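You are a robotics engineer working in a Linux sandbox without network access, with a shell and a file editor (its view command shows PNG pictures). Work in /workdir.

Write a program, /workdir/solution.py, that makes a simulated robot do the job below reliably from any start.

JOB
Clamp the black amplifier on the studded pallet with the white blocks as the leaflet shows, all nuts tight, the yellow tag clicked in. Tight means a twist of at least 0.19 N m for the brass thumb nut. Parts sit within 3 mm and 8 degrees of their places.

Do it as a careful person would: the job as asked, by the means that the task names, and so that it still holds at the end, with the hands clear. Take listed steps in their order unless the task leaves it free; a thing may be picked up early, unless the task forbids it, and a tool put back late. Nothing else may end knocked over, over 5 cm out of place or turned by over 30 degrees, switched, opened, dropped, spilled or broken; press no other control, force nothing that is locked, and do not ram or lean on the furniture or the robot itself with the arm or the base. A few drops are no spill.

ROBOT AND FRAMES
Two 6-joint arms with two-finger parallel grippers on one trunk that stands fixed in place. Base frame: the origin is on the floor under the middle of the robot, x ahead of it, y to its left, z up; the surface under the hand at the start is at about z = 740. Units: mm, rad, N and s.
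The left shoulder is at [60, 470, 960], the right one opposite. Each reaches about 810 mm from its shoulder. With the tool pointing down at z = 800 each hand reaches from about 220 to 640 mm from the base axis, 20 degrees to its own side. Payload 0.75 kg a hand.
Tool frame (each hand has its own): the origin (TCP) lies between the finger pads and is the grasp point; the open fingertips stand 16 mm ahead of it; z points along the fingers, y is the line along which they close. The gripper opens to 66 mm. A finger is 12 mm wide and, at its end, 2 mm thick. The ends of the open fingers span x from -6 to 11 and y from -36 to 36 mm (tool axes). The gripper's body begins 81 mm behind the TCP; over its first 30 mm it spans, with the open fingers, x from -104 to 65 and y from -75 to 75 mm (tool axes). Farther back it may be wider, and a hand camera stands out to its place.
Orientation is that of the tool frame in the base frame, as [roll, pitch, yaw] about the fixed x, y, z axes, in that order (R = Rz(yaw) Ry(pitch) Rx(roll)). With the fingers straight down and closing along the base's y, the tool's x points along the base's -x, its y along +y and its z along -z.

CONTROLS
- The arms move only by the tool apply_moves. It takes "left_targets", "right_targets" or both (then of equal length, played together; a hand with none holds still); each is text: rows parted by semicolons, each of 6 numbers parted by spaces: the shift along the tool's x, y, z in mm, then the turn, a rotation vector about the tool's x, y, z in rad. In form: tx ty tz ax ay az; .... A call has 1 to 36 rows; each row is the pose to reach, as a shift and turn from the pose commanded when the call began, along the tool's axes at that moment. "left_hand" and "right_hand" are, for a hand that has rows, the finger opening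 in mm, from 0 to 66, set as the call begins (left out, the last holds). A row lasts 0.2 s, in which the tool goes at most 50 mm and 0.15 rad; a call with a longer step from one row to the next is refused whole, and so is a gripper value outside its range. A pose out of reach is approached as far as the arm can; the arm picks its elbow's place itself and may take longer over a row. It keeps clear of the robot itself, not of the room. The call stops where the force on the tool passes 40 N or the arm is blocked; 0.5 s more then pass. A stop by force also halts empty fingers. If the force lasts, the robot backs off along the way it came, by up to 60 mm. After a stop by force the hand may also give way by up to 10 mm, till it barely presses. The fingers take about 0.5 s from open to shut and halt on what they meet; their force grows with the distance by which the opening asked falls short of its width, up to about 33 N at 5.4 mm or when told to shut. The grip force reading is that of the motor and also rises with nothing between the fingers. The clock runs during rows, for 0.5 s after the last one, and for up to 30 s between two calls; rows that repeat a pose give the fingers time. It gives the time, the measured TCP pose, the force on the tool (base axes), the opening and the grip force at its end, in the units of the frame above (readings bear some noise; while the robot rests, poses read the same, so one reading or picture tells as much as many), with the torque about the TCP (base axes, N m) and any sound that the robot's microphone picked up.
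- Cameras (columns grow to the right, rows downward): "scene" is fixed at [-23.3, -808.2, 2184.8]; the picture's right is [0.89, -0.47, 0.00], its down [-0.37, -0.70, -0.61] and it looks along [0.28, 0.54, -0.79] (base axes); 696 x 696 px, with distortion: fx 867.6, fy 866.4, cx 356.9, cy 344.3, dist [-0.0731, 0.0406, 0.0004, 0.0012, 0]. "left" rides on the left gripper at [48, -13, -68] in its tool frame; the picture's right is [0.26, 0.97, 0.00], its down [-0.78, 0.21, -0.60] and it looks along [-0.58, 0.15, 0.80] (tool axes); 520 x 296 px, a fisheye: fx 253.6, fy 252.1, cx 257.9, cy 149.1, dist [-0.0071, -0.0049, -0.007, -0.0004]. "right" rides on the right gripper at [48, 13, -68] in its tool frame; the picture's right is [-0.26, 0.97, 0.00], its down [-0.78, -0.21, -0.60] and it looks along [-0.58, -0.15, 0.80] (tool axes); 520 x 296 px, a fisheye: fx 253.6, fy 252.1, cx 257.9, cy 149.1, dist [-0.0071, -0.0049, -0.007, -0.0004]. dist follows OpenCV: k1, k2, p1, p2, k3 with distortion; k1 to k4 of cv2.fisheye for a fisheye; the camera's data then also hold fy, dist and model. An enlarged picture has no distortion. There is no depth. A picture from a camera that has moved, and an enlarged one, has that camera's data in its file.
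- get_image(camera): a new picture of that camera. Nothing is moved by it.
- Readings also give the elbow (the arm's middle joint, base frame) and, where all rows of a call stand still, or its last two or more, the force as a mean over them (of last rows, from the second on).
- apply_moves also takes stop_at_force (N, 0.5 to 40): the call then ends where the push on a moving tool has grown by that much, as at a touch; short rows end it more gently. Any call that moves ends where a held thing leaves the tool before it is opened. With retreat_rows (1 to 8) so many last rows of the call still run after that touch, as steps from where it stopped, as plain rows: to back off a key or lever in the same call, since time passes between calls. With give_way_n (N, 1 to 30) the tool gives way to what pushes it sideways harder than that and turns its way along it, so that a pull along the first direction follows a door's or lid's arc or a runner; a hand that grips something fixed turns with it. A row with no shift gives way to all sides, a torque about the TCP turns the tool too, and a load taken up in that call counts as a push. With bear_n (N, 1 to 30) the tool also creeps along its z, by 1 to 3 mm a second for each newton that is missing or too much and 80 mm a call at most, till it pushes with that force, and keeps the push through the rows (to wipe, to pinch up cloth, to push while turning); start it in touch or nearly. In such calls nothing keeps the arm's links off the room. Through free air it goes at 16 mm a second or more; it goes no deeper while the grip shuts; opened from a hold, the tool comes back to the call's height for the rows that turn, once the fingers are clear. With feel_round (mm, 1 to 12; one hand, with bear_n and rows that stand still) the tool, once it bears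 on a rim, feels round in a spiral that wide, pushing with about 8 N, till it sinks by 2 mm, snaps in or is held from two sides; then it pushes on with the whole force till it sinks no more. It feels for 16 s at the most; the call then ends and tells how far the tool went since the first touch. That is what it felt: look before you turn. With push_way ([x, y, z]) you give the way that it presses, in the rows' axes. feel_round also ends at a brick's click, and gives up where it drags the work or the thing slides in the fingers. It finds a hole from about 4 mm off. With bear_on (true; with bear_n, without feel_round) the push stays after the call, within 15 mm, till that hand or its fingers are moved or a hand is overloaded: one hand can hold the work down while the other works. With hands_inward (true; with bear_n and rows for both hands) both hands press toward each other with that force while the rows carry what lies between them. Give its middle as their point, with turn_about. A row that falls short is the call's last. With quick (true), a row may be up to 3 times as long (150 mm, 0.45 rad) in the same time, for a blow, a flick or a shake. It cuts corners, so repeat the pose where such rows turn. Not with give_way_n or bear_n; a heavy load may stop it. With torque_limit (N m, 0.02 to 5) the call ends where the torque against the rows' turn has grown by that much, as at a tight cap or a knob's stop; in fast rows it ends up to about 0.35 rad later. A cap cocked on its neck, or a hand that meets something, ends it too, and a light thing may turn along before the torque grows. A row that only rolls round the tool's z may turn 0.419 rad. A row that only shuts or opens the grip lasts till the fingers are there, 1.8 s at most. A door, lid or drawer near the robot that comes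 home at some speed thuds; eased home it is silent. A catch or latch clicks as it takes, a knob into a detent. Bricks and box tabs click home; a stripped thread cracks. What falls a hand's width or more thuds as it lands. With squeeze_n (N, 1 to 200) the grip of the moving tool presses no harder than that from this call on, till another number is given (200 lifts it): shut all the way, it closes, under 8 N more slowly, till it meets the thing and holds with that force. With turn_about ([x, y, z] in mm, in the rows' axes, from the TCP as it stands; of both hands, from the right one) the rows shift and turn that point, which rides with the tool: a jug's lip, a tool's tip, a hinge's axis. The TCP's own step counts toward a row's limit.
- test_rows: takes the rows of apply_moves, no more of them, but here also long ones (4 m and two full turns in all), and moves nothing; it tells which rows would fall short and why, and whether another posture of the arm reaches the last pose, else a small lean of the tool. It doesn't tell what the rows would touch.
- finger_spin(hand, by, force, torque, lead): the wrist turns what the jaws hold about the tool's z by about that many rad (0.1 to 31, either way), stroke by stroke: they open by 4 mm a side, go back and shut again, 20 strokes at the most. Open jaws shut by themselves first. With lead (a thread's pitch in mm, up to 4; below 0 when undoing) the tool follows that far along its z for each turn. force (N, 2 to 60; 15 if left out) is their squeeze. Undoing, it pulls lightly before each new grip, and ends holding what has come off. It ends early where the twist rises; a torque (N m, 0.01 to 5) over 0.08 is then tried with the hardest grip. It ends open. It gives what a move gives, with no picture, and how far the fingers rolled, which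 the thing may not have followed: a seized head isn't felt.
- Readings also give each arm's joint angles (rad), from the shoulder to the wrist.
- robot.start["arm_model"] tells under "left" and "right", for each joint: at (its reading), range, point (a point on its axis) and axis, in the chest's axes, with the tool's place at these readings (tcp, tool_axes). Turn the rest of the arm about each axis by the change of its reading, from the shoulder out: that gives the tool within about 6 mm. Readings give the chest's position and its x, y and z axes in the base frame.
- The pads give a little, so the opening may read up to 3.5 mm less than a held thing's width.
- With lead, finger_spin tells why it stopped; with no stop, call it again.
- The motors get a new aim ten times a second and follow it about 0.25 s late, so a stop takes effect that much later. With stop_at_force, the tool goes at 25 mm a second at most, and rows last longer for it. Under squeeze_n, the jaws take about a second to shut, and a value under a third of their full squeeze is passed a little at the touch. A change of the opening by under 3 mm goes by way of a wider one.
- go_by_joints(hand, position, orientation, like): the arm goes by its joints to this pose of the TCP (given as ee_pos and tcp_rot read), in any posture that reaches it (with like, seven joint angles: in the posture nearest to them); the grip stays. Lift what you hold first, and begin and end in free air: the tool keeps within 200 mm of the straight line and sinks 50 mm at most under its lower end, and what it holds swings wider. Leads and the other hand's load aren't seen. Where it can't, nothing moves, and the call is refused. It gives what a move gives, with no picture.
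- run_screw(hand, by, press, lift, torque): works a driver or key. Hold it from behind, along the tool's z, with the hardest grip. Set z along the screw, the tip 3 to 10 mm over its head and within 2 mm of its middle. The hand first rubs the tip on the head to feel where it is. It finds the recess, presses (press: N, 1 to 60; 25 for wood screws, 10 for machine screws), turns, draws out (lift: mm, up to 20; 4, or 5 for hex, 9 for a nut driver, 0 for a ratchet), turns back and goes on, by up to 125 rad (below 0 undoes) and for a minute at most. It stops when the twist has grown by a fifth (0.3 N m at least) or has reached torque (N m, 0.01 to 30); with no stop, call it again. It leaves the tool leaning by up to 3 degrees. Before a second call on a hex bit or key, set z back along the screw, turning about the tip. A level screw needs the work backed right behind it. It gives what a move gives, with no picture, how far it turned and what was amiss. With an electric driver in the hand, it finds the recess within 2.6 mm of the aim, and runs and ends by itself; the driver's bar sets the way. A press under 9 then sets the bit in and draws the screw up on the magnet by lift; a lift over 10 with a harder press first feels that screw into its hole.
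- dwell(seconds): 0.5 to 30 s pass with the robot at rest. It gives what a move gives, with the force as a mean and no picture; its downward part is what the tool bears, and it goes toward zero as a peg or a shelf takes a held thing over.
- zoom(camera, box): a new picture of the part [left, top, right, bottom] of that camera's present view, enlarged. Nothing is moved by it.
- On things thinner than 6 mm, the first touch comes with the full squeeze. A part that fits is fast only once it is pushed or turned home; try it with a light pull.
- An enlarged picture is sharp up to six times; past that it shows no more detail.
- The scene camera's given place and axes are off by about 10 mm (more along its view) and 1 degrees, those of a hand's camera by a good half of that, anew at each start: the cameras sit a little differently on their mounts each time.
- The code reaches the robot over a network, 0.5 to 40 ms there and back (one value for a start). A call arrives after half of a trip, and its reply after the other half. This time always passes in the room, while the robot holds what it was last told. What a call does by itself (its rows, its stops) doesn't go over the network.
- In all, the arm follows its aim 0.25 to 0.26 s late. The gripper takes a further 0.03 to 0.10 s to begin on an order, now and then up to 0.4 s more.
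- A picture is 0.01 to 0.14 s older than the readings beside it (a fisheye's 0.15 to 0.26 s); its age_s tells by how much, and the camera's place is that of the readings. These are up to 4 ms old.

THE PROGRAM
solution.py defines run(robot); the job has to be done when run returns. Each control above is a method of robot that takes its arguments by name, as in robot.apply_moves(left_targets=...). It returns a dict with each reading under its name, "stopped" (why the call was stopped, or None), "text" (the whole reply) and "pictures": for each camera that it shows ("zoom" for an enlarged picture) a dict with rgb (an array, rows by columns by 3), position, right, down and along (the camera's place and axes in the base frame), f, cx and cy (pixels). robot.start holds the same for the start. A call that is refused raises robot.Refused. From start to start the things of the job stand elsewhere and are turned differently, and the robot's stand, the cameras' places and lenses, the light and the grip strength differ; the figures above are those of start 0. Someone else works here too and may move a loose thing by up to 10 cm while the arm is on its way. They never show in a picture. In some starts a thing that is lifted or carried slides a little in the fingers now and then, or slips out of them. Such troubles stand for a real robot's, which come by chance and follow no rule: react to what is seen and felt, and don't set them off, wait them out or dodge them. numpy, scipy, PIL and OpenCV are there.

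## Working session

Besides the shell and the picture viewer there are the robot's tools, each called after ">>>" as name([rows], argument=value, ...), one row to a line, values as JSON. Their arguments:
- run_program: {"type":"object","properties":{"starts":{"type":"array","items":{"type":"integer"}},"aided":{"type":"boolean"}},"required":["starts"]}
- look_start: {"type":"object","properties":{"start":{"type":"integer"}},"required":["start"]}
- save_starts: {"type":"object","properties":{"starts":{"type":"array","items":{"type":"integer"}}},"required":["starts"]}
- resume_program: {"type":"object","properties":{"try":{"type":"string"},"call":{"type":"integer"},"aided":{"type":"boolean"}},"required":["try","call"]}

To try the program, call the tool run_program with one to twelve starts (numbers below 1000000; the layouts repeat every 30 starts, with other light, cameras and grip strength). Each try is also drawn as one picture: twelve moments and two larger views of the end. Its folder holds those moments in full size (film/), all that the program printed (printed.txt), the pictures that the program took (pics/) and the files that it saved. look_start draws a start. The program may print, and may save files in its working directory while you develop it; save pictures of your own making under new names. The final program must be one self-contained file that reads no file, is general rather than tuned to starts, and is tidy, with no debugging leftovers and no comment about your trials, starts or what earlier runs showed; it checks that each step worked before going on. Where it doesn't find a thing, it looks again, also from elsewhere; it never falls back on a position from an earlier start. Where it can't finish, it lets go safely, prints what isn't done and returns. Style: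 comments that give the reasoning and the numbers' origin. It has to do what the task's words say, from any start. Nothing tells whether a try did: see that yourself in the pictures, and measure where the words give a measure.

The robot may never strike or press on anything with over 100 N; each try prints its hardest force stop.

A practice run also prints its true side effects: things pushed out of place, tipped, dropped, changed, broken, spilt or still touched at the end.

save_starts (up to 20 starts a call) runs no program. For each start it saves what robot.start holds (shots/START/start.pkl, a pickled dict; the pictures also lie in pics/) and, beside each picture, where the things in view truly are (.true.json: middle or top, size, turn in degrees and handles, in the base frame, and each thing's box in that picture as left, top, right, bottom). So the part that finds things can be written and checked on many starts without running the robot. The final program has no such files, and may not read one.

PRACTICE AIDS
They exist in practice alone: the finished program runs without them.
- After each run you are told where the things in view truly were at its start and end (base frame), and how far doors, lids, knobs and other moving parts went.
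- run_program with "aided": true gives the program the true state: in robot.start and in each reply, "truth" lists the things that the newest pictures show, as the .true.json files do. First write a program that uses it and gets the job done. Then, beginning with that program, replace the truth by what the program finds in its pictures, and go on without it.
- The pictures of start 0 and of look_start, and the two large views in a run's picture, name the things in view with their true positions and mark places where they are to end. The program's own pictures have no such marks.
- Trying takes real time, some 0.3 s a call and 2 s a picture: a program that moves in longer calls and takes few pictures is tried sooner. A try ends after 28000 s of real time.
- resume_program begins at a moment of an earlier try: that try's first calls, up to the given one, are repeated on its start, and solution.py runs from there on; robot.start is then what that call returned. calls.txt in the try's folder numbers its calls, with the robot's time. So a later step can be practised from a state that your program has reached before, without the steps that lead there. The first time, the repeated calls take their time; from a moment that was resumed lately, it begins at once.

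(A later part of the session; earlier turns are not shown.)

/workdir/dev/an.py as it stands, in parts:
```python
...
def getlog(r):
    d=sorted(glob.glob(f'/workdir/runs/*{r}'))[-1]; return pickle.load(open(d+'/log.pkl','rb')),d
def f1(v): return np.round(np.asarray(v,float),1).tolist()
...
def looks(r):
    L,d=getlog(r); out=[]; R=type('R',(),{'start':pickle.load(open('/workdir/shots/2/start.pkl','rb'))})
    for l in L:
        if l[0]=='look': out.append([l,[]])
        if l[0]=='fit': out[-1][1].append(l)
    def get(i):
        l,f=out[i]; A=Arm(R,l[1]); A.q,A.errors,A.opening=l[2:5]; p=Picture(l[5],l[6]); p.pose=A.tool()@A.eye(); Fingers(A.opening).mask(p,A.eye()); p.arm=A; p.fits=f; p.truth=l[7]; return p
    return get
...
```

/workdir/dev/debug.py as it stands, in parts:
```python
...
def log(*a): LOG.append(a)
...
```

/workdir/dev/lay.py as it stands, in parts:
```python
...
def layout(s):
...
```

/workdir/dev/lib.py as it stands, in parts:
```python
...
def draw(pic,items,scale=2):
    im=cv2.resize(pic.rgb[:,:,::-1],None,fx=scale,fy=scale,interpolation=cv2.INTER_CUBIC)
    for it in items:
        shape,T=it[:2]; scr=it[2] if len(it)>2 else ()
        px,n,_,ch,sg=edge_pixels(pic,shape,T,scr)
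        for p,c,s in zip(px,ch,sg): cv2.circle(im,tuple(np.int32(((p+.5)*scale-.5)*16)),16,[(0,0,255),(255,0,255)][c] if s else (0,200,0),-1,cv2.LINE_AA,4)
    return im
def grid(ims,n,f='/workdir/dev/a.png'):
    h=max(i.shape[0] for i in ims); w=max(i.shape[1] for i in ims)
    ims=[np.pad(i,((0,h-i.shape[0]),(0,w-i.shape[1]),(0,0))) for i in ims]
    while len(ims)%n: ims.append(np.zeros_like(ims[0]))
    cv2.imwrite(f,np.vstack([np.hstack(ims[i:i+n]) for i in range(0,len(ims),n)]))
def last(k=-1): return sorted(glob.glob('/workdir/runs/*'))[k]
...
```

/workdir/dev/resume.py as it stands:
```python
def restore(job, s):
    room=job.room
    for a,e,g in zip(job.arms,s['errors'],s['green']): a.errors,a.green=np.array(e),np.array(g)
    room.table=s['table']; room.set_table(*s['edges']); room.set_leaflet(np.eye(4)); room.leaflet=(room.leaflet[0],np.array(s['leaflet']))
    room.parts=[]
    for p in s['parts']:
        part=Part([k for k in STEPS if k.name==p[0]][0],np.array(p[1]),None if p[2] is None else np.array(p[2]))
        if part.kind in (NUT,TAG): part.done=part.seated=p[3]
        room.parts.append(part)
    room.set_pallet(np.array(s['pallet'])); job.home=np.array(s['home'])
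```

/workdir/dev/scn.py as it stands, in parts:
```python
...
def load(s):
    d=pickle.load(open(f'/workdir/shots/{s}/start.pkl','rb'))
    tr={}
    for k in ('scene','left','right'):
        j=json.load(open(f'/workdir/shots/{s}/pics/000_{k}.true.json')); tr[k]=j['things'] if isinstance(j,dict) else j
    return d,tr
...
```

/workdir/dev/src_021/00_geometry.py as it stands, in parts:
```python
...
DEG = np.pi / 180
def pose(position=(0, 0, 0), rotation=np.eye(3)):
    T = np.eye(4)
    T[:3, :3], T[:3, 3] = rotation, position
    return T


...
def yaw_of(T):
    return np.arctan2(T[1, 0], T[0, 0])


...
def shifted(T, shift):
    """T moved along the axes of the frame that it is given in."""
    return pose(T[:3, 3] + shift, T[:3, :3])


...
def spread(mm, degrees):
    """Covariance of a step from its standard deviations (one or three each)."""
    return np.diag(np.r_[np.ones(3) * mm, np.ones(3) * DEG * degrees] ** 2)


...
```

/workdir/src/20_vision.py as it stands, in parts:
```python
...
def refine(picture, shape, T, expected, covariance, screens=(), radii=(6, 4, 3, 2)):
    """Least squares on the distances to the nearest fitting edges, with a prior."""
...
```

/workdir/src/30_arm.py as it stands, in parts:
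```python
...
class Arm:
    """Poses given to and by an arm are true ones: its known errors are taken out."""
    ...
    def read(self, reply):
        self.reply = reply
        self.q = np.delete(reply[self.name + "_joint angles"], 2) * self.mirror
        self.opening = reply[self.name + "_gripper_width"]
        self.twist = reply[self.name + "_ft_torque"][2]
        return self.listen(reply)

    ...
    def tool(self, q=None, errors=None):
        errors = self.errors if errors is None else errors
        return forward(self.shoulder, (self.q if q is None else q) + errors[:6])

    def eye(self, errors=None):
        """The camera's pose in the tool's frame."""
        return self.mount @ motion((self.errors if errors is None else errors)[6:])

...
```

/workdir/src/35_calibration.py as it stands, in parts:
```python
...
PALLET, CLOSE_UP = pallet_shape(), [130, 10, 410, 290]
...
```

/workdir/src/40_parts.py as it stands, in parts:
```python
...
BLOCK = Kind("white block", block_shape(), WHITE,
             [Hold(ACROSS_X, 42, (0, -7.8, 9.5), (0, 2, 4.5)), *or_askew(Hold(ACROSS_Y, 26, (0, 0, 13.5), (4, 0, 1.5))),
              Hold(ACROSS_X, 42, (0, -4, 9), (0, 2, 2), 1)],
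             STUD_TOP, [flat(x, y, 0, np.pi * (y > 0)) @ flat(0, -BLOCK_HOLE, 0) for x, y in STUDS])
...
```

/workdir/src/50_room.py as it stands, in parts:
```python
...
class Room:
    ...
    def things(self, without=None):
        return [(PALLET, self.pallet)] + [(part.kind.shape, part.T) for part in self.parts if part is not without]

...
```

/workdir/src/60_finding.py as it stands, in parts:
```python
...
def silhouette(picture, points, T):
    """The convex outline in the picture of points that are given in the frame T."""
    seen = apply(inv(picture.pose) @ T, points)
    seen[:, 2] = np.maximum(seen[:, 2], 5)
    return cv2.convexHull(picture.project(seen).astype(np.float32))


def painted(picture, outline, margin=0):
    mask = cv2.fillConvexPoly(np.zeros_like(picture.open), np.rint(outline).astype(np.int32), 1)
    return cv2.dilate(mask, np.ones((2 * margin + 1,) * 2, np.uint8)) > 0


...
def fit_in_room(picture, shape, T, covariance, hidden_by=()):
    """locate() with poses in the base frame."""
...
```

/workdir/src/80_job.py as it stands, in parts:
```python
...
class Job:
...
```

View /workdir/dev/a.png

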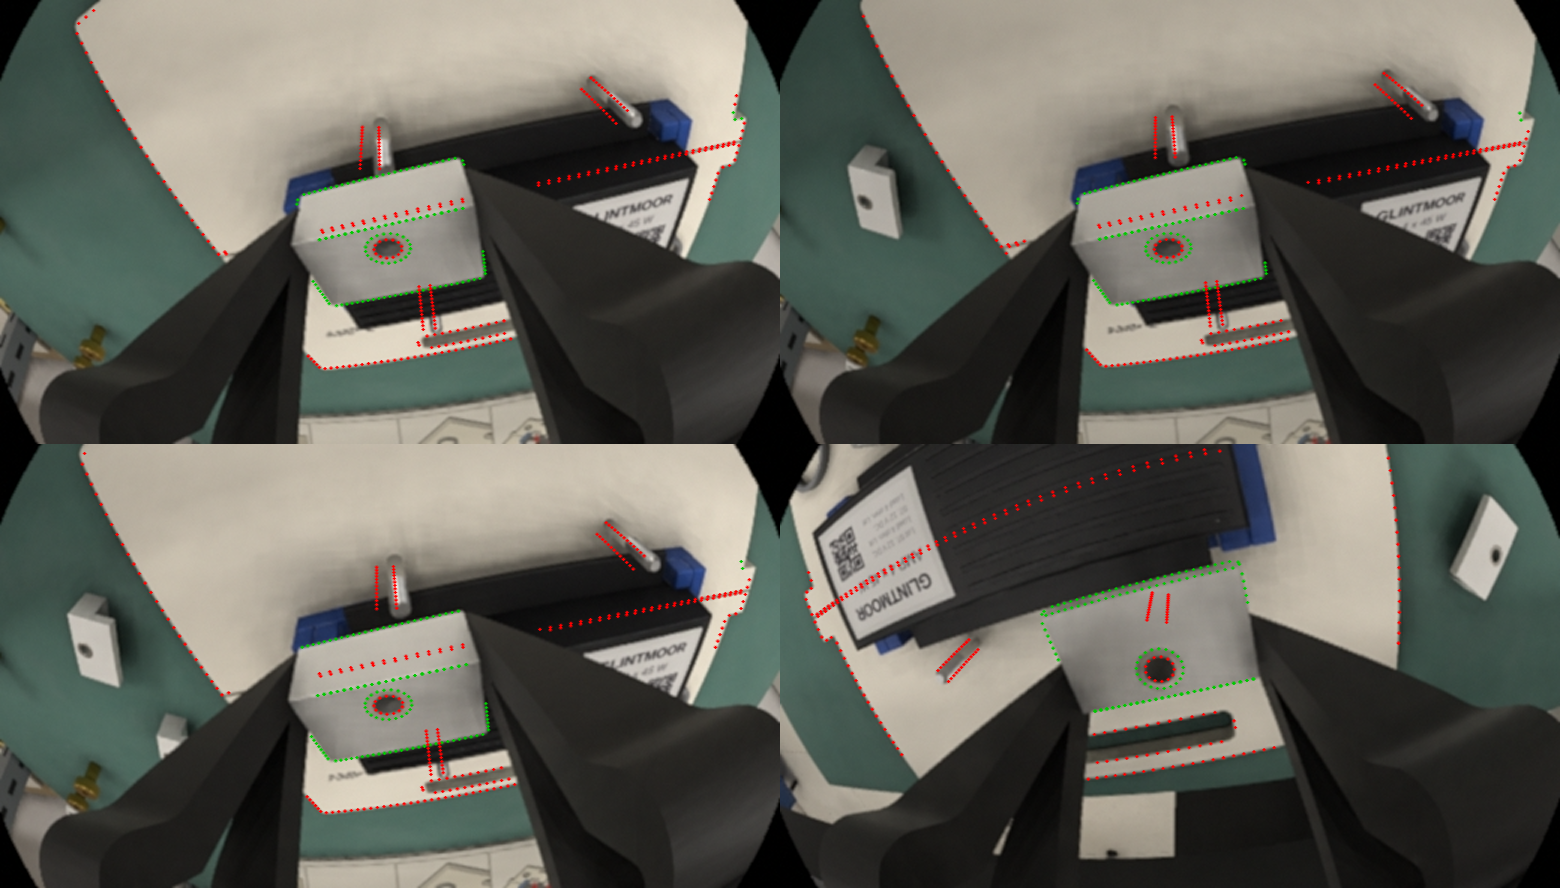

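```bash
cd /workdir/dev; cat > t41.py <<'EOF'
from an import *
exec(open('resume.py').read())
from lay import layout
L,d=getlog('023_start72')
steps=[l for l in L if l[0]=='step']
room=layout(12); J=Job.__new__(Job); J.room=room; J.arms=room.arms
restore(J,steps[9][3])
g=looks('023_start72')
p=g(76)
hold=p.pose@p.fits[0][2]
p.open[painted(p, silhouette(p, BLOCK.points, hold), 3)] = 0
ims=[]
for dy in (0,-2,2,4):
  for doubt in (spread((2, 2, 1.5), (0.4, 0.4, 0.7)), spread((9, 9, 2), (0.5, 0.5, 3.5))):
    E=shifted(room.pallet,(0,dy,0))
    fit=fit_in_room(p,PALLET,E,doubt,room.things()[1:])
    back=inv(p.pose); scr=[(o,back@T) for o,T in room.things()[1:]]
    o=refine(p,PALLET,back@E,back@E,doubt,scr)
    print(dy,fit.matched,fit.visible,f1(fit.T[:3,3]),round(yaw_of(fit.T)/DEG,1),f1(fit.T[2,:2]/DEG),'| plain',o.matched,o.visible,f1((p.pose@o.T)[:3,3]))
ims=[draw(p,[(PALLET,inv(p.pose)@room.pallet)],3),draw(p,[],3)]
grid(ims,1)
EOF
timeout 100 python t41.py; sed -n '/^def pallet_shape/,/^def stud_shape/p' ../src/10_shapes.py; sed -n '1,112p' ../src/10_shapes.py
```

```text
0 137 180 [360.2, 87.4, 750.9] 95.3 [1.1, -0.6] | plain 130 176 [360.0, 90.8, 751.8]
0 128 169 [358.4, 94.9, 753.5] 94.0 [-1.2, 0.8] | plain 130 176 [360.0, 90.8, 751.8]
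-2 130 176 [360.0, 90.8, 751.8] 94.8 [0.1, 0.0] | plain 130 176 [360.0, 90.8, 751.8]
-2 140 181 [360.6, 87.1, 750.6] 95.5 [1.2, -0.7] | plain 130 176 [360.0, 90.8, 751.8]
2 134 173 [359.6, 92.9, 752.5] 94.3 [-0.6, 0.5] | plain 134 173 [359.6, 92.9, 752.5]
2 136 172 [359.5, 93.0, 752.5] 94.3 [-0.7, 0.5] | plain 136 172 [359.5, 93.0, 752.5]
4 136 172 [359.5, 93.0, 752.5] 94.3 [-0.7, 0.5] | plain 136 172 [359.5, 93.0, 752.5]
4 134 172 [359.5, 93.0, 752.5] 94.3 [-0.7, 0.5] | plain 134 172 [359.5, 93.0, 752.5]
def pallet_shape():
    shape = Shape([[(-140, -137, -PLATE), (140, 137, 0)], [(139, -13.8, -PLATE), (153.5, 18.1, 0)]],
                  [(x, y, 3, 0, STUD_TOP) for x, y in STUDS] + [(x, y, 3, 0, PIN_TOP) for x, y in PINS]
                  + [(*RING, 17, 0, RING_TOP)], pitch=5.0)
    for box in shape.boxes:
        shape.box_edges(box, top_only=True)
    shape.rectangle(-138, 150, 1.45, 2.95, 0, -1, sides=(0, 2))         # the scribed line
    for y in (117.5, -117.5):                                           # the hand slots
        shape.rectangle(-54, 50, y - 8.9, y + 8.9, 0, -1, sides=(0, 2))
        shape.rectangle(-59, 50, y - 4, y + 4, 0, -1, sides=(3,))
        shape.circle((50, y, 0), 8.9, mark=-1, arc=(-1.5, 1.5))
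    shape.circle((*RING, RING_TOP), 17, sign=-1)                        # the ring is grey
    shape.circle((*RING, 0.4), 17, face=-UP, sign=-1)
    shape.sides = [(x, y, 3, 3, STUD_TOP - 2, LIGHT, -1) for x, y in STUDS]
    return shape


def stud_shape():
# ---------------------------------------------------------------------------
# Shapes: solids for sight lines and clearance, and edges for pose fitting.
# ---------------------------------------------------------------------------

LIGHT, YELLOW = 0, 1        # the two picture channels in which edges are sought
UP = np.array([0.0, 0.0, 1.0])


class Shape:
    """A union of boxes and upright cylinders, with marks on their top faces.

    outline is (channel, sign): how the thing differs from what lies behind it.
    """

    def __init__(self, boxes=(), cylinders=(), outline=(LIGHT, 1), pitch=2.0):
        self.boxes = np.array(boxes, float).reshape(-1, 2, 3)           # low, high corner
        self.cylinders = np.array(cylinders, float).reshape(-1, 5)      # x, y, r, low z, high z
        self.outline, self.pitch = outline, pitch
        # No point of it is farther from its origin than this.
        self.extent = max([norm(abs(box).max(0)) for box in self.boxes]
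                          + [np.hypot(np.hypot(x, y) + r, high) for x, y, r, _, high in self.cylinders])
        # A row: point, the normals of the two faces that meet there, mark, outline sign.
        self.samples = np.zeros((0, 11))
        self.sides = []

    def _add(self, points, first, second, mark, sign=None):
        rows = np.full((len(points), 11), float(self.outline[1] if sign is None else sign))
        rows[:, :3], rows[:, 3:6], rows[:, 6:9], rows[:, 9] = points, first, second, mark
        if not mark:
            # Where two solids join flush there is no edge to be seen.
            aside = 0.3 * (rows[:, 3:6] - rows[:, 6:9])
            rows = rows[(self.distance(points + aside) > 0.1) & (self.distance(points - aside) > 0.1)]
        self.samples = np.vstack([self.samples, rows])

    def line(self, a, b, first, second, mark=0):
        a, b = np.array(a, float), np.array(b, float)
        count = max(2, int(norm(b - a) / self.pitch))
        self._add(a + np.outer((np.arange(count) + 0.5) / count, b - a), first, second, mark)

    def circle(self, centre, radius, face=UP, mark=0, sign=None, arc=(0, 2 * np.pi)):
        """mark is 1 where the inside is lighter, -1 where it is darker, 2 where it may be either."""
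        count = max(12, int(radius * (arc[1] - arc[0]) / min(self.pitch, 3)))
        angle = arc[0] + (arc[1] - arc[0]) * (np.arange(count) + 0.5) / count
        outward = np.c_[np.cos(angle), np.sin(angle), 0 * angle]
        self._add(np.array(centre) + radius * outward, face, outward, mark, sign)

    def rectangle(self, x0, x1, y0, y1, z, mark, sides=(0, 1, 2, 3)):
        corners = [(x0, y0, z), (x1, y0, z), (x1, y1, z), (x0, y1, z), (x0, y0, z)]
        outward = [(0, -1, 0), (1, 0, 0), (0, 1, 0), (-1, 0, 0)]
        for i in sides:
            self.line(corners[i], corners[i + 1], UP, outward[i], mark)

    def box_edges(self, box, top_only=False):
        axes = np.eye(3)
        for (i, j, k), (s, t) in itertools.product([(2, 0, 1), (2, 1, 0), (0, 1, 2)],
                                                   itertools.product((0, 1), repeat=2)):
            if top_only and (i != 2 or s == 0):
                continue
            a = np.zeros(3)
            a[i], a[j], a[k] = box[s][i], box[t][j], box[0][k] + 0.8     # corners are rounded
            b = a.copy()
            b[k] = box[1][k] - 0.8
            self.line(a, b, axes[i] * (2 * s - 1), axes[j] * (2 * t - 1))

    def distance(self, points):
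        """Signed distance of the points from the nearest solid."""
        points = np.asarray(points, float)
        best = np.full(points.shape[:-1], 1e6)
        for low, high in self.boxes:
            d = np.maximum(low - points, points - high)
            best = np.minimum(best, norm(np.maximum(d, 0), axis=-1) + np.minimum(d.max(-1), 0))
        for x, y, r, low, high in self.cylinders:
            a = np.hypot(points[..., 0] - x, points[..., 1] - y) - r
            b = np.maximum(low - points[..., 2], points[..., 2] - high)
            best = np.minimum(best, np.hypot(np.maximum(a, 0), np.maximum(b, 0))
                              + np.minimum(np.maximum(a, b), 0))
        return best

    def hides(self, points, eye, grow=-0.15):
        """Which of the points lie behind a solid (grown by so much) as seen from eye."""
        ray = eye - points
        ray[abs(ray) < 1e-9] = 1e-9
        hidden = np.zeros(len(points), bool)
        for low, high in self.boxes:
            a, b = (low - grow - points) / ray, (high + grow - points) / ray
            hidden |= np.maximum(np.minimum(a, b).max(1), 0) < np.minimum(np.maximum(a, b).min(1), 1)
        length2 = (ray[:, :2] ** 2).sum(1)
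        for x, y, r, low, high in self.cylinders:
            off = points[:, :2] - (x, y)
            middle = -(off * ray[:, :2]).sum(1) / length2
            half = np.sqrt(np.maximum(middle ** 2 - ((off ** 2).sum(1) - (r + grow) ** 2) / length2, 0))
            a, b = (low - grow - points[:, 2]) / ray[:, 2], (high + grow - points[:, 2]) / ray[:, 2]
            hidden |= (np.maximum(np.maximum(middle - half, np.minimum(a, b)), 0)
                       < np.minimum(np.minimum(middle + half, np.maximum(a, b)), 1))
        return hidden

    def edges(self, eye):
        """Visible edge points: point, tangent, way to the telling side, channel, sign."""
        point, first, second, signs = np.split(self.samples, [3, 6, 9], axis=1)
        mark, sign = signs.T
        view = eye - point
        view /= norm(view, axis=1)[:, None]
        facing1, facing2 = (first * view).sum(1), (second * view).sum(1)
        front1, front2 = facing1 > 0, facing2 > 0
        crease = front1 & front2
        keep = np.where(mark != 0, facing1 > 0.15, np.where(crease, np.minimum(facing1, facing2) > 0.1, front1 | front2))
        inward = np.where(front1[:, None], -second, -first)
        channel = np.where((mark != 0) | crease, LIGHT, self.outline[0])
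        # Which side is the lighter one isn't known at a crease, nor where the thing lies before itself.
        before_itself = self.hides(point - 0.5 * inward, point - 300 * view)
        sign = np.where(mark != 0, np.where(abs(mark) == 1, mark, 0), np.where(crease | before_itself, 0, sign))
        rows = [np.c_[point, np.cross(first, second), inward, channel, sign][keep]]
```

View /workdir/dev/a.png

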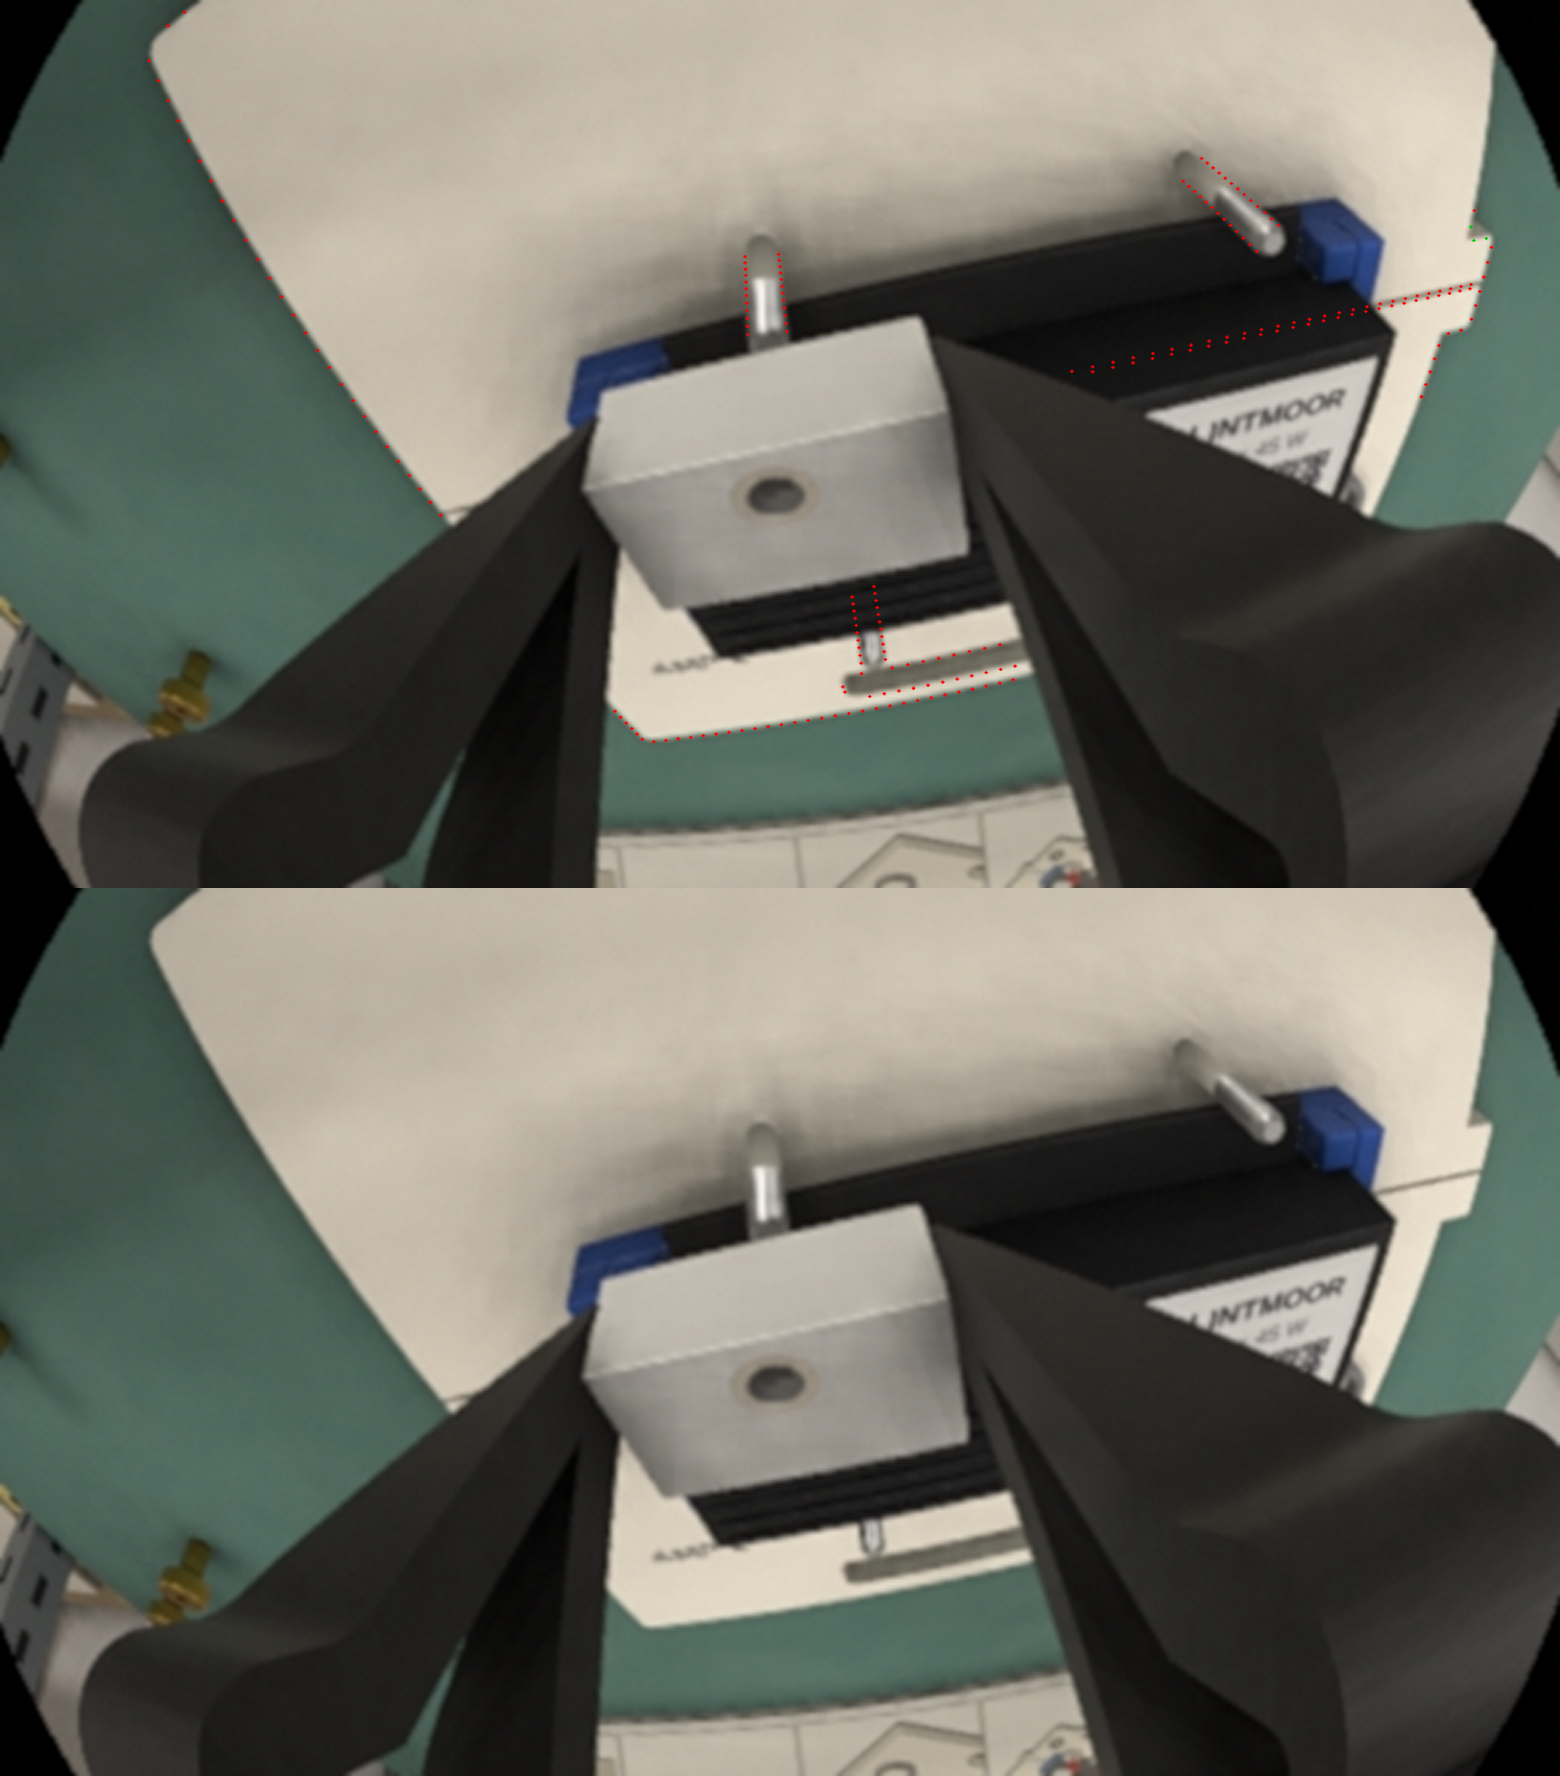

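```bash
cd /workdir/dev; cat > t42.py <<'EOF'
from an import *
rows=[]
for d in sorted(glob.glob('/workdir/runs/02[13]_start*')):
    r=d.split('/')[-1]
    L,_=getlog(r); g=looks(r); nl=-1; started=False; out=[]
    R=type('R',(),{'start':pickle.load(open('/workdir/shots/2/start.pkl','rb'))})
    for l in L:
        if l[0]=='step': started=True
        if l[0]=='look':
            nl+=1; A=Arm(R,l[1]); A.q,A.errors=l[2:4]; P=A.tool()@A.eye()
        if l[0]=='fit' and not l[1] and started:
            T=P@l[2]; E=P@l[5]
            out.append((nl,l[3]/max(l[4],1),l[4],*(T[2,:2]/DEG),T[2,3]-E[2,3],norm((T-E)[:2,3])))
    if out:
        o=np.array(out); ok=o[:,1]>0.6
        print(r,len(o),'share',np.percentile(o[:,1],[0,10,50]).round(2),'tilt rms',np.sqrt((o[ok,3:5]**2).mean()).round(2),'max',abs(o[ok,3:5]).max().round(2),'dz',o[ok,5].mean().round(2),o[ok,5].std().round(2),'big',[(int(x[0]),round(x[1],2),round(np.hypot(x[3],x[4]),1)) for x in o if np.hypot(x[3],x[4])>0.55][:12])
EOF
timeout 500 python t42.py
```

```text
021_start32 63 share [0.77 0.91 0.98] tilt rms 0.09 max 0.45 dz -0.04 0.38 big []
021_start33 51 share [0.19 0.76 0.98] tilt rms 0.15 max 0.8 dz -0.06 0.66 big [(103, np.float64(0.19), np.float64(0.8)), (109, np.float64(0.74), np.float64(0.8))]
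021_start34 113 share [0.21 0.65 0.97] tilt rms 0.12 max 0.36 dz 0.28 0.42 big [(106, np.float64(0.41), np.float64(1.2)), (107, np.float64(0.26), np.float64(0.7)), (174, np.float64(0.59), np.float64(1.1))]
021_start35 60 share [0.64 0.85 0.96] tilt rms 0.11 max 0.37 dz 0.02 0.41 big []
021_start36 18 share [0.69 0.77 0.91] tilt rms 0.11 max 0.28 dz -0.04 0.7 big []
021_start37 20 share [0.67 0.71 0.9 ] tilt rms 0.1 max 0.29 dz 0.25 0.64 big []
023_start60 137 share [0.77 0.92 0.96] tilt rms 0.08 max 0.23 dz -0.27 0.35 big []
023_start72 82 share [0.72 0.78 0.97] tilt rms 0.27 max 1.11 dz -0.11 0.78 big [(76, np.float64(0.76), np.float64(1.3)), (77, np.float64(0.77), np.float64(1.1)), (78, np.float64(0.74), np.float64(1.0)), (79, np.float64(0.72), np.float64(1.0)), (84, np.float64(0.72), np.float64(1.0)), (85, np.float64(0.74), np.float64(1.0)), (86, np.float64(0.73), np.float64(1.0)), (87, np.float64(0.74), np.float64(1.1)), (92, np.float64(0.75), np.float64(1.1))]
```

```bash
cd /workdir/dev; cat t34.py; python - <<'EOF'
from an import *
for r,sts in (('023_start60',(14,16,17,21,27)),('023_start72',(23,26,28,31))):
  L,d=getlog(r); step=-1; line=''; last=None; tr=None
  for l in L:
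    if l[0]=='step':
        step+=1
        if step in sts: line+=f'\n#{step}'
    if step in sts:
        if l[0]=='play': last=l
        if l[0]=='look' and l[7]:
            P=last[5][last[1]+'_ee_pos']; n=[t for t in l[7] if 'nut' in t['name'] and t['centre'][2]>775]
            if n:
                t=min(n,key=lambda t:np.hypot(t['centre'][0]-P[0],t['centre'][1]-P[1])); line+=f" [{t['yaw']:.0f}]"
        if l[0]=='stroke': line+=f" {l[3]:.2f}{'!' if l[6] else ''}@{l[4]:.2f} w{l[5]} g{last[5][last[1]+'_grasp_force']:.0f}"*(l[1]<20)
  print(r,line)
EOF
```

```text
from an import *
def show(r,frm,to):
    L,d=getlog(r); step=-1; pas=[]; prev=None; info=''
    for l in L:
        if l[0]=='step': step+=1; prev=None
        if not frm<=step<=to: continue
        if l[0]=='look' and l[7]:
            T=forward(np.array([60,470*(1 if l[1]=='left' else -1),960]),l[2]+l[3][:6])
            nuts=[t for t in l[7] if 'nut' in t['name']]; pal=[t for t in l[7] if 'pallet' in t['name']]
            n=min(nuts,key=lambda t:norm(np.array(t['centre'][:2])-T[:2,3]))
            if prev is None: pass
            else: print(info,'| nut turn',(prev['yaw']-n['yaw']+20)%360-20 if 'yaw' in n else '',n['centre'],pal[0]['centre'][:2],pal[0].get('yaw'))
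            prev=n
        if l[0]=='wrench': pas.append(l[1:])
        if l[0]=='stroke':
            info=f"h{l[1]:.1f} wrist {(l[4]+2.6)/DEG:.0f} M{l[3]} w{l[5]}"+(f" max{max(p[0] for p in pas)}" if pas else ''); pas=[]
show(sys.argv[1],int(sys.argv[2]),int(sys.argv[3]))Traceback (most recent call last):
  File "<stdin>", line 14, in <module>
TypeError: can't multiply sequence by non-int of type 'numpy.bool'
```

```bash
cd /workdir/dev; cat > t43.py <<'EOF'
from an import *
def tw(r):
  L,d=getlog(r); step=-1; line=''; last=None; y0=None; ns=-1
  for l in L:
        if l[0]=='step': step+=1; y0=None; first=True
        if l[0]=='play': last=l
        if l[0]=='look' and l[7] and last:
            P=last[5][last[1]+'_ee_pos']; n=[t for t in l[7] if 'nut' in t['name'] and t['centre'][2]>775]
            if n:
                t=min(n,key=lambda t:np.hypot(t['centre'][0]-P[0],t['centre'][1]-P[1]))
                if y0 is not None and ns==step and show: line+=f"[{(y0-t['yaw']+20)%360-20:.0f}]"; show=False
                y0=t['yaw']
        if l[0]=='stroke':
            if ns!=step: line+=f'\n#{step} g{last[5][last[1]+"_grasp_force"]:.0f}'; ns=step
            show=l[1]<20
            if show: line+=f"  {l[3]:.2f}{'!' if l[6] else ''}@{(l[4]+2.6)/DEG:.0f}"+(f"w{l[5]}" if l[5]<22.5 else '')
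  print(r,line)
for r in sys.argv[1:]: tw(r)
EOF
python t43.py 023_start60 023_start72; python - <<'EOF'
from an import *
L,d=getlog('023_start60'); step=-1;n=0
for l in L:
    if l[0]=='step': step+=1
    if step==14 and l[0]=='play' and l[5]['stopped']: print(l[5]['text'])
EOF
```

```text
023_start60 
#14 g22  0.09@297[295]  -0.15!@165[155]  0.32@39[12]  0.18@39[4]  -0.18!@15[0]
#16 g22  0.12@297[296]  -0.19!@138[111]  -0.08!@22[2]  0.14@39[1]  -0.18!@20[0]  0.16@40[0]  0.13@39[1]  -0.20!@29[0]  0.23@40[1]  0.18@40
#17 g22  -0.13!@26[1]  0.19@39[0]  0.16@40[1]  0.22@39[0]  0.19@40[1]  -0.09!@29[0]
#21 g22  0.12@298[296]  -0.25!@125[104]  0.20@40[4]  0.21@40[1]  0.17@40[0]  0.21@40[1]  -0.11!@20[1]  0.11@40[0]  -0.05!@61w14.4
#22 g22  -0.16!@21[0]  0.14@40[1]  -0.13!@21[0]  0.18@40[0]  0.13@40[0]  -0.24!@6[0]  0.17@40[0]  0.14@39[1]  -0.21!@25[-1]  0.14@39[1]  -0.06!@125w0.1
#23 g22  -0.14!@24[0]  0.23@40[0]  0.17@39[0]  0.24@39[1]  0.19@40[0]  0.20@39[0]  0.15@40[1]  -0.22!@5[-1]  0.23@39[1]  0.25@40[0]  0.23@39[0]  0.20@39[1]  0.21@39[0]  0.11@39[0]  -0.12!@28[0]  0.20@40
#24 g22  0.19@39[0]  0.20@39[1]  0.22@40[0]  0.24@39[0]  0.21@40[0]  0.25@39[1]  0.20@40[0]  -0.14!@29[0]  0.23@39[0]  0.22@40[0]  0.28@40[0]  0.20@39[1]  0.25@40[0]  0.21@40[0]  0.25@39[0]  0.27@39
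#25 g22  -0.14!@31[0]  0.24@40[0]  0.25@39[0]  -0.16!@31[0]
#27 g22  0.05@298[295]  -0.19!@169[171]  -0.13!@25[0]  0.20@39[1]  0.20@39[1]  0.27@39[1]  0.14@40[1]  -0.12!@28[0]  -0.12!@26[0]
023_start72 
#23 g32  0.05@297[299]  -0.28!@89[93]  -0.21!@3[2]  -0.14!@5[0]
#26 g32  0.07@298[299]  -0.23!@80[83]  -0.20!@4[5]  -0.20!@1[4]
#28 g32  0.10@298[300]  -0.23!@79[83]  -0.06!@32[9]  -0.15!@0[0]
#31 g32  0.09@298[300]  -0.24!@69[74]  -0.16!@16[6]  -0.21!@16[1]
clock: 940.3
left_ee_pos: [326.5, 75.9, 807.5]
left_tcp_rot: [-3.134, -0.015, 1.89]
left_wrist_force: [1.5, -1.6, 2.2]
left_ft_torque: [0.05, 0.09, -0.15]
left_gripper_width: 23.6
left_grasp_force: 21.7
left_joint angles: [0.976, 0.632, 0.0, 1.501, 0.003, 1.026, -0.279]
left_elbow: [186.8, 286.3, 1166.3]
right_ee_pos: [222.5, -406.8, 1009.3]
right_tcp_rot: [3.11, -0.002, -2.857]
right_wrist_force: [0.3, 0.4, -0.3]
right_ft_torque: [0.01, 0.0, 0.03]
right_gripper_width: 65.5
right_grasp_force: 0.0
right_joint angles: [0.335, -0.614, 0.0, 2.286, 0.031, 1.47, 0.045]
right_elbow: [-56.6, -510.9, 1240.1]
left joints allow a turn about the tool's z of: [2.793, -3.316]
chest position: [0.0, 0.0, 960.1]
chest axes: [[1.0, 0.0, 0.0], [0.0, 1.0, 0.0], [0.0, 0.0, 1.0]]
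stopped in row 13 (left hand): the torque grew by the amount asked; the commanded pose is now the measured one
clock: 972.9
left_ee_pos: [325.9, 80.9, 804.7]
left_tcp_rot: [3.129, 0.003, -1.773]
left_wrist_force: [0.4, -2.2, 2.3]
left_ft_torque: [0.08, 0.01, -0.18]
left_gripper_width: 23.7
left_grasp_force: 21.9
left_joint angles: [0.969, 0.62, 0.0, 1.534, 0.009, 0.998, 2.332]
left_elbow: [186.0, 287.6, 1171.5]
right_ee_pos: [222.5, -406.8, 1009.4]
right_tcp_rot: [3.11, -0.002, -2.857]
right_wrist_force: [-0.5, -0.1, 0.9]
right_ft_torque: [-0.02, 0.03, 0.03]
right_gripper_width: 65.5
right_grasp_force: 0.0
right_joint angles: [0.335, -0.614, 0.0, 2.286, 0.031, 1.47, 0.045]
right_elbow: [-56.6, -510.9, 1240.1]
left joints allow a turn about the tool's z of: [5.411, -0.698]
chest position: [-0.1, 0.0, 960.1]
chest axes: [[1.0, 0.0, 0.0001], [0.0, 1.0, 0.0], [-0.0001, 0.0, 1.0]]
stopped in row 5 (left hand): the torque grew by the amount asked; the commanded pose is now the measured one
```

```bash
cd /workdir/dev; cat > t44.py <<'EOF'
from an import *
for d in sorted(glob.glob('/workdir/runs/0[12]*_start*')):
    try: L=pickle.load(open(d+'/log.pkl','rb'))
    except Exception as e: continue
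    G={}
    for l in L:
        if l[0]=='play' and len(l)>5 and isinstance(l[5],dict):
            s=l[1]; 
            if 15<l[5][s+'_gripper_width']<56: G[s]=max(G.get(s,0),l[5][s+'_grasp_force'])
    out=[]
    cur=None; last=None; step=-1; tot={}
    for l in L:
        if l[0]=='step': step+=1
        if l[0]=='play': last=l
        if l[0]=='look' and len(l)>7 and l[7] and last:
            n=[t for t in l[7] if 'nut' in t['name'] and 775<t['centre'][2]<795]
            for t in n:
                k=next((k for k in tot if np.hypot(k[0]-t['centre'][0],k[1]-t['centre'][1])<30),None)
                if k is None: k=tuple(t['centre'][:2]); tot[k]=[t['yaw'],0,[],t['foot_top_z']]
                dy=(tot[k][0]-t['yaw']+30)%360-30; tot[k][0]=t['yaw']; tot[k][1]+=dy
                if abs(dy)>0.6: tot[k][2].append(round(tot[k][1]))
                tot[k][3]=t['foot_top_z']
    print(d[14:],G)
    for k,v in tot.items():
        if v[1]>1000: print('     ',k,[x for x in v[2] if x>1900],v[3],v[2][:2])
EOF
timeout 500 python t44.py; python - <<'EOF'
import pickle
L=pickle.load(open('/workdir/runs/023_start60/log.pkl','rb'))
print([l for l in L if l[0]=='look'][-1][7][-2])
EOF
```

```text
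011_start2 {}
013_start24 {'left': 26.4, 'right': 26.5}
014_start24 {}
015_start24 {'right': 26.4}
016_start24 {'right': 26.4}
017_start24 {'right': 26.1}
018_start39 {}
018_start40 {}
018_start41 {}
018_start42 {}
018_start43 {}
018_start44 {}
018_start46 {}
018_start52 {}
019_start32 {'left': 29.7, 'right': 29.5}
019_start33 {'left': 33.4, 'right': 33.7}
020_start32 {}
020_start33 {}
020_start34 {}
021_start32 {'left': 29.9, 'right': 29.9}
      (446.0, -43.0) [2070, 2234, 2240, 2241, 2244, 2243] [770.0, 799.0] [298, 596]
      (331.0, -38.0) [2087, 2185, 2197, 2198, 2197, 2198] [770.0, 799.0] [297, 594]
      (330.0, 41.0) [2086, 2168, 2179, 2184, 2189] [770.0, 799.0] [294, 592]
021_start33 {'left': 33.8, 'right': 33.8}
      (303.0, -63.0) [2072, 2108] [770.0, 799.0] [294, 589]
021_start34 {'left': 24.3, 'right': 25.0}
      (463.0, -58.0) [2081, 2169, 2177, 2181, 2185, 2183] [770.0, 799.0] [299, 599]
      (417.0, -140.0) [2092, 2210, 2218, 2221, 2225, 2227, 2222, 2225, 2226, 2227, 2228] [770.0, 799.0] [293, 592]
021_start35 {'left': 28.8, 'right': 28.9}
      (354.0, 73.0) [2103, 2186, 2192, 2200, 2203, 2204, 2206] [770.0, 799.0] [301, 603]
      (447.0, 82.0) [2097, 2398, 2485, 2497, 2502, 2503, 2504, 2505] [770.0, 799.0] [300, 599]
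      (343.0, 168.0) [2088, 2174, 2186, 2189] [770.0, 799.0] [290, 589]
021_start36 {'left': 33.5, 'right': 33.6}
021_start37 {'left': 33.6, 'right': 33.9}
022_start32 {'right': 0}
023_start60 {'left': 23.1, 'right': 22.8}
      (329.0, 73.0) [2067, 2222, 2234, 2238, 2239, 2238, 2239, 2238, 2239, 2238, 2237, 2236, 2238, 2237] [770.0, 799.0] [297, 592]
      (423.0, 66.0) [2065, 2176, 2178, 2179, 2180, 2181, 2182, 2183, 2184, 2183, 2182, 2184, 2183] [770.0, 799.0] [297, 592]
      (427.0, 154.0) [2067, 2171, 2175, 2176, 2177, 2178, 2182, 2183, 2184, 2183, 2184, 2186, 2187, 2188, 2187, 2188, 2189, 2190, 2191, 2192, 2193] [770.0, 799.0] [296, 590]
      (328.0, 165.0) [2064, 2235, 2236, 2237, 2238, 2239] [770.0, 799.0] [295, 591]
023_start66 {}
023_start69 {}
023_start70 {}
023_start71 {}
023_start72 {'left': 32.8, 'right': 32.8}
      (319.0, 43.0) [2084, 2177, 2179, 2178, 2179, 2178, 2176] [770.0, 799.0] [298, 596]
      (415.0, 53.0) [2086, 2169, 2174, 2178, 2179, 2180, 2179, 2178, 2179, 2176] [770.0, 799.0] [299, 596]
      (306.0, 133.0) [2093, 2176, 2185, 2184, 2182] [770.0, 799.0] [297, 596]
      (403.0, 147.0) [2096, 2170, 2176, 2177, 2175] [770.0, 799.0] [299, 598]
023_start73 {'left': 31.3, 'right': 31.4}
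023_start74 {}
023_start76 {'left': 33.6, 'right': 33.5}
023_start79 {}
023_start82 {'left': 27.2}
023_start85 {}
{'name': 'yellow code tag', 'centre': [585.0, 144.0, 748.0], 'size': [26.0, 26.0, 16.0], 'yaw': 136.0, 'tilt': 0, 'foot_top_z': [740.0, 756.0]}
```

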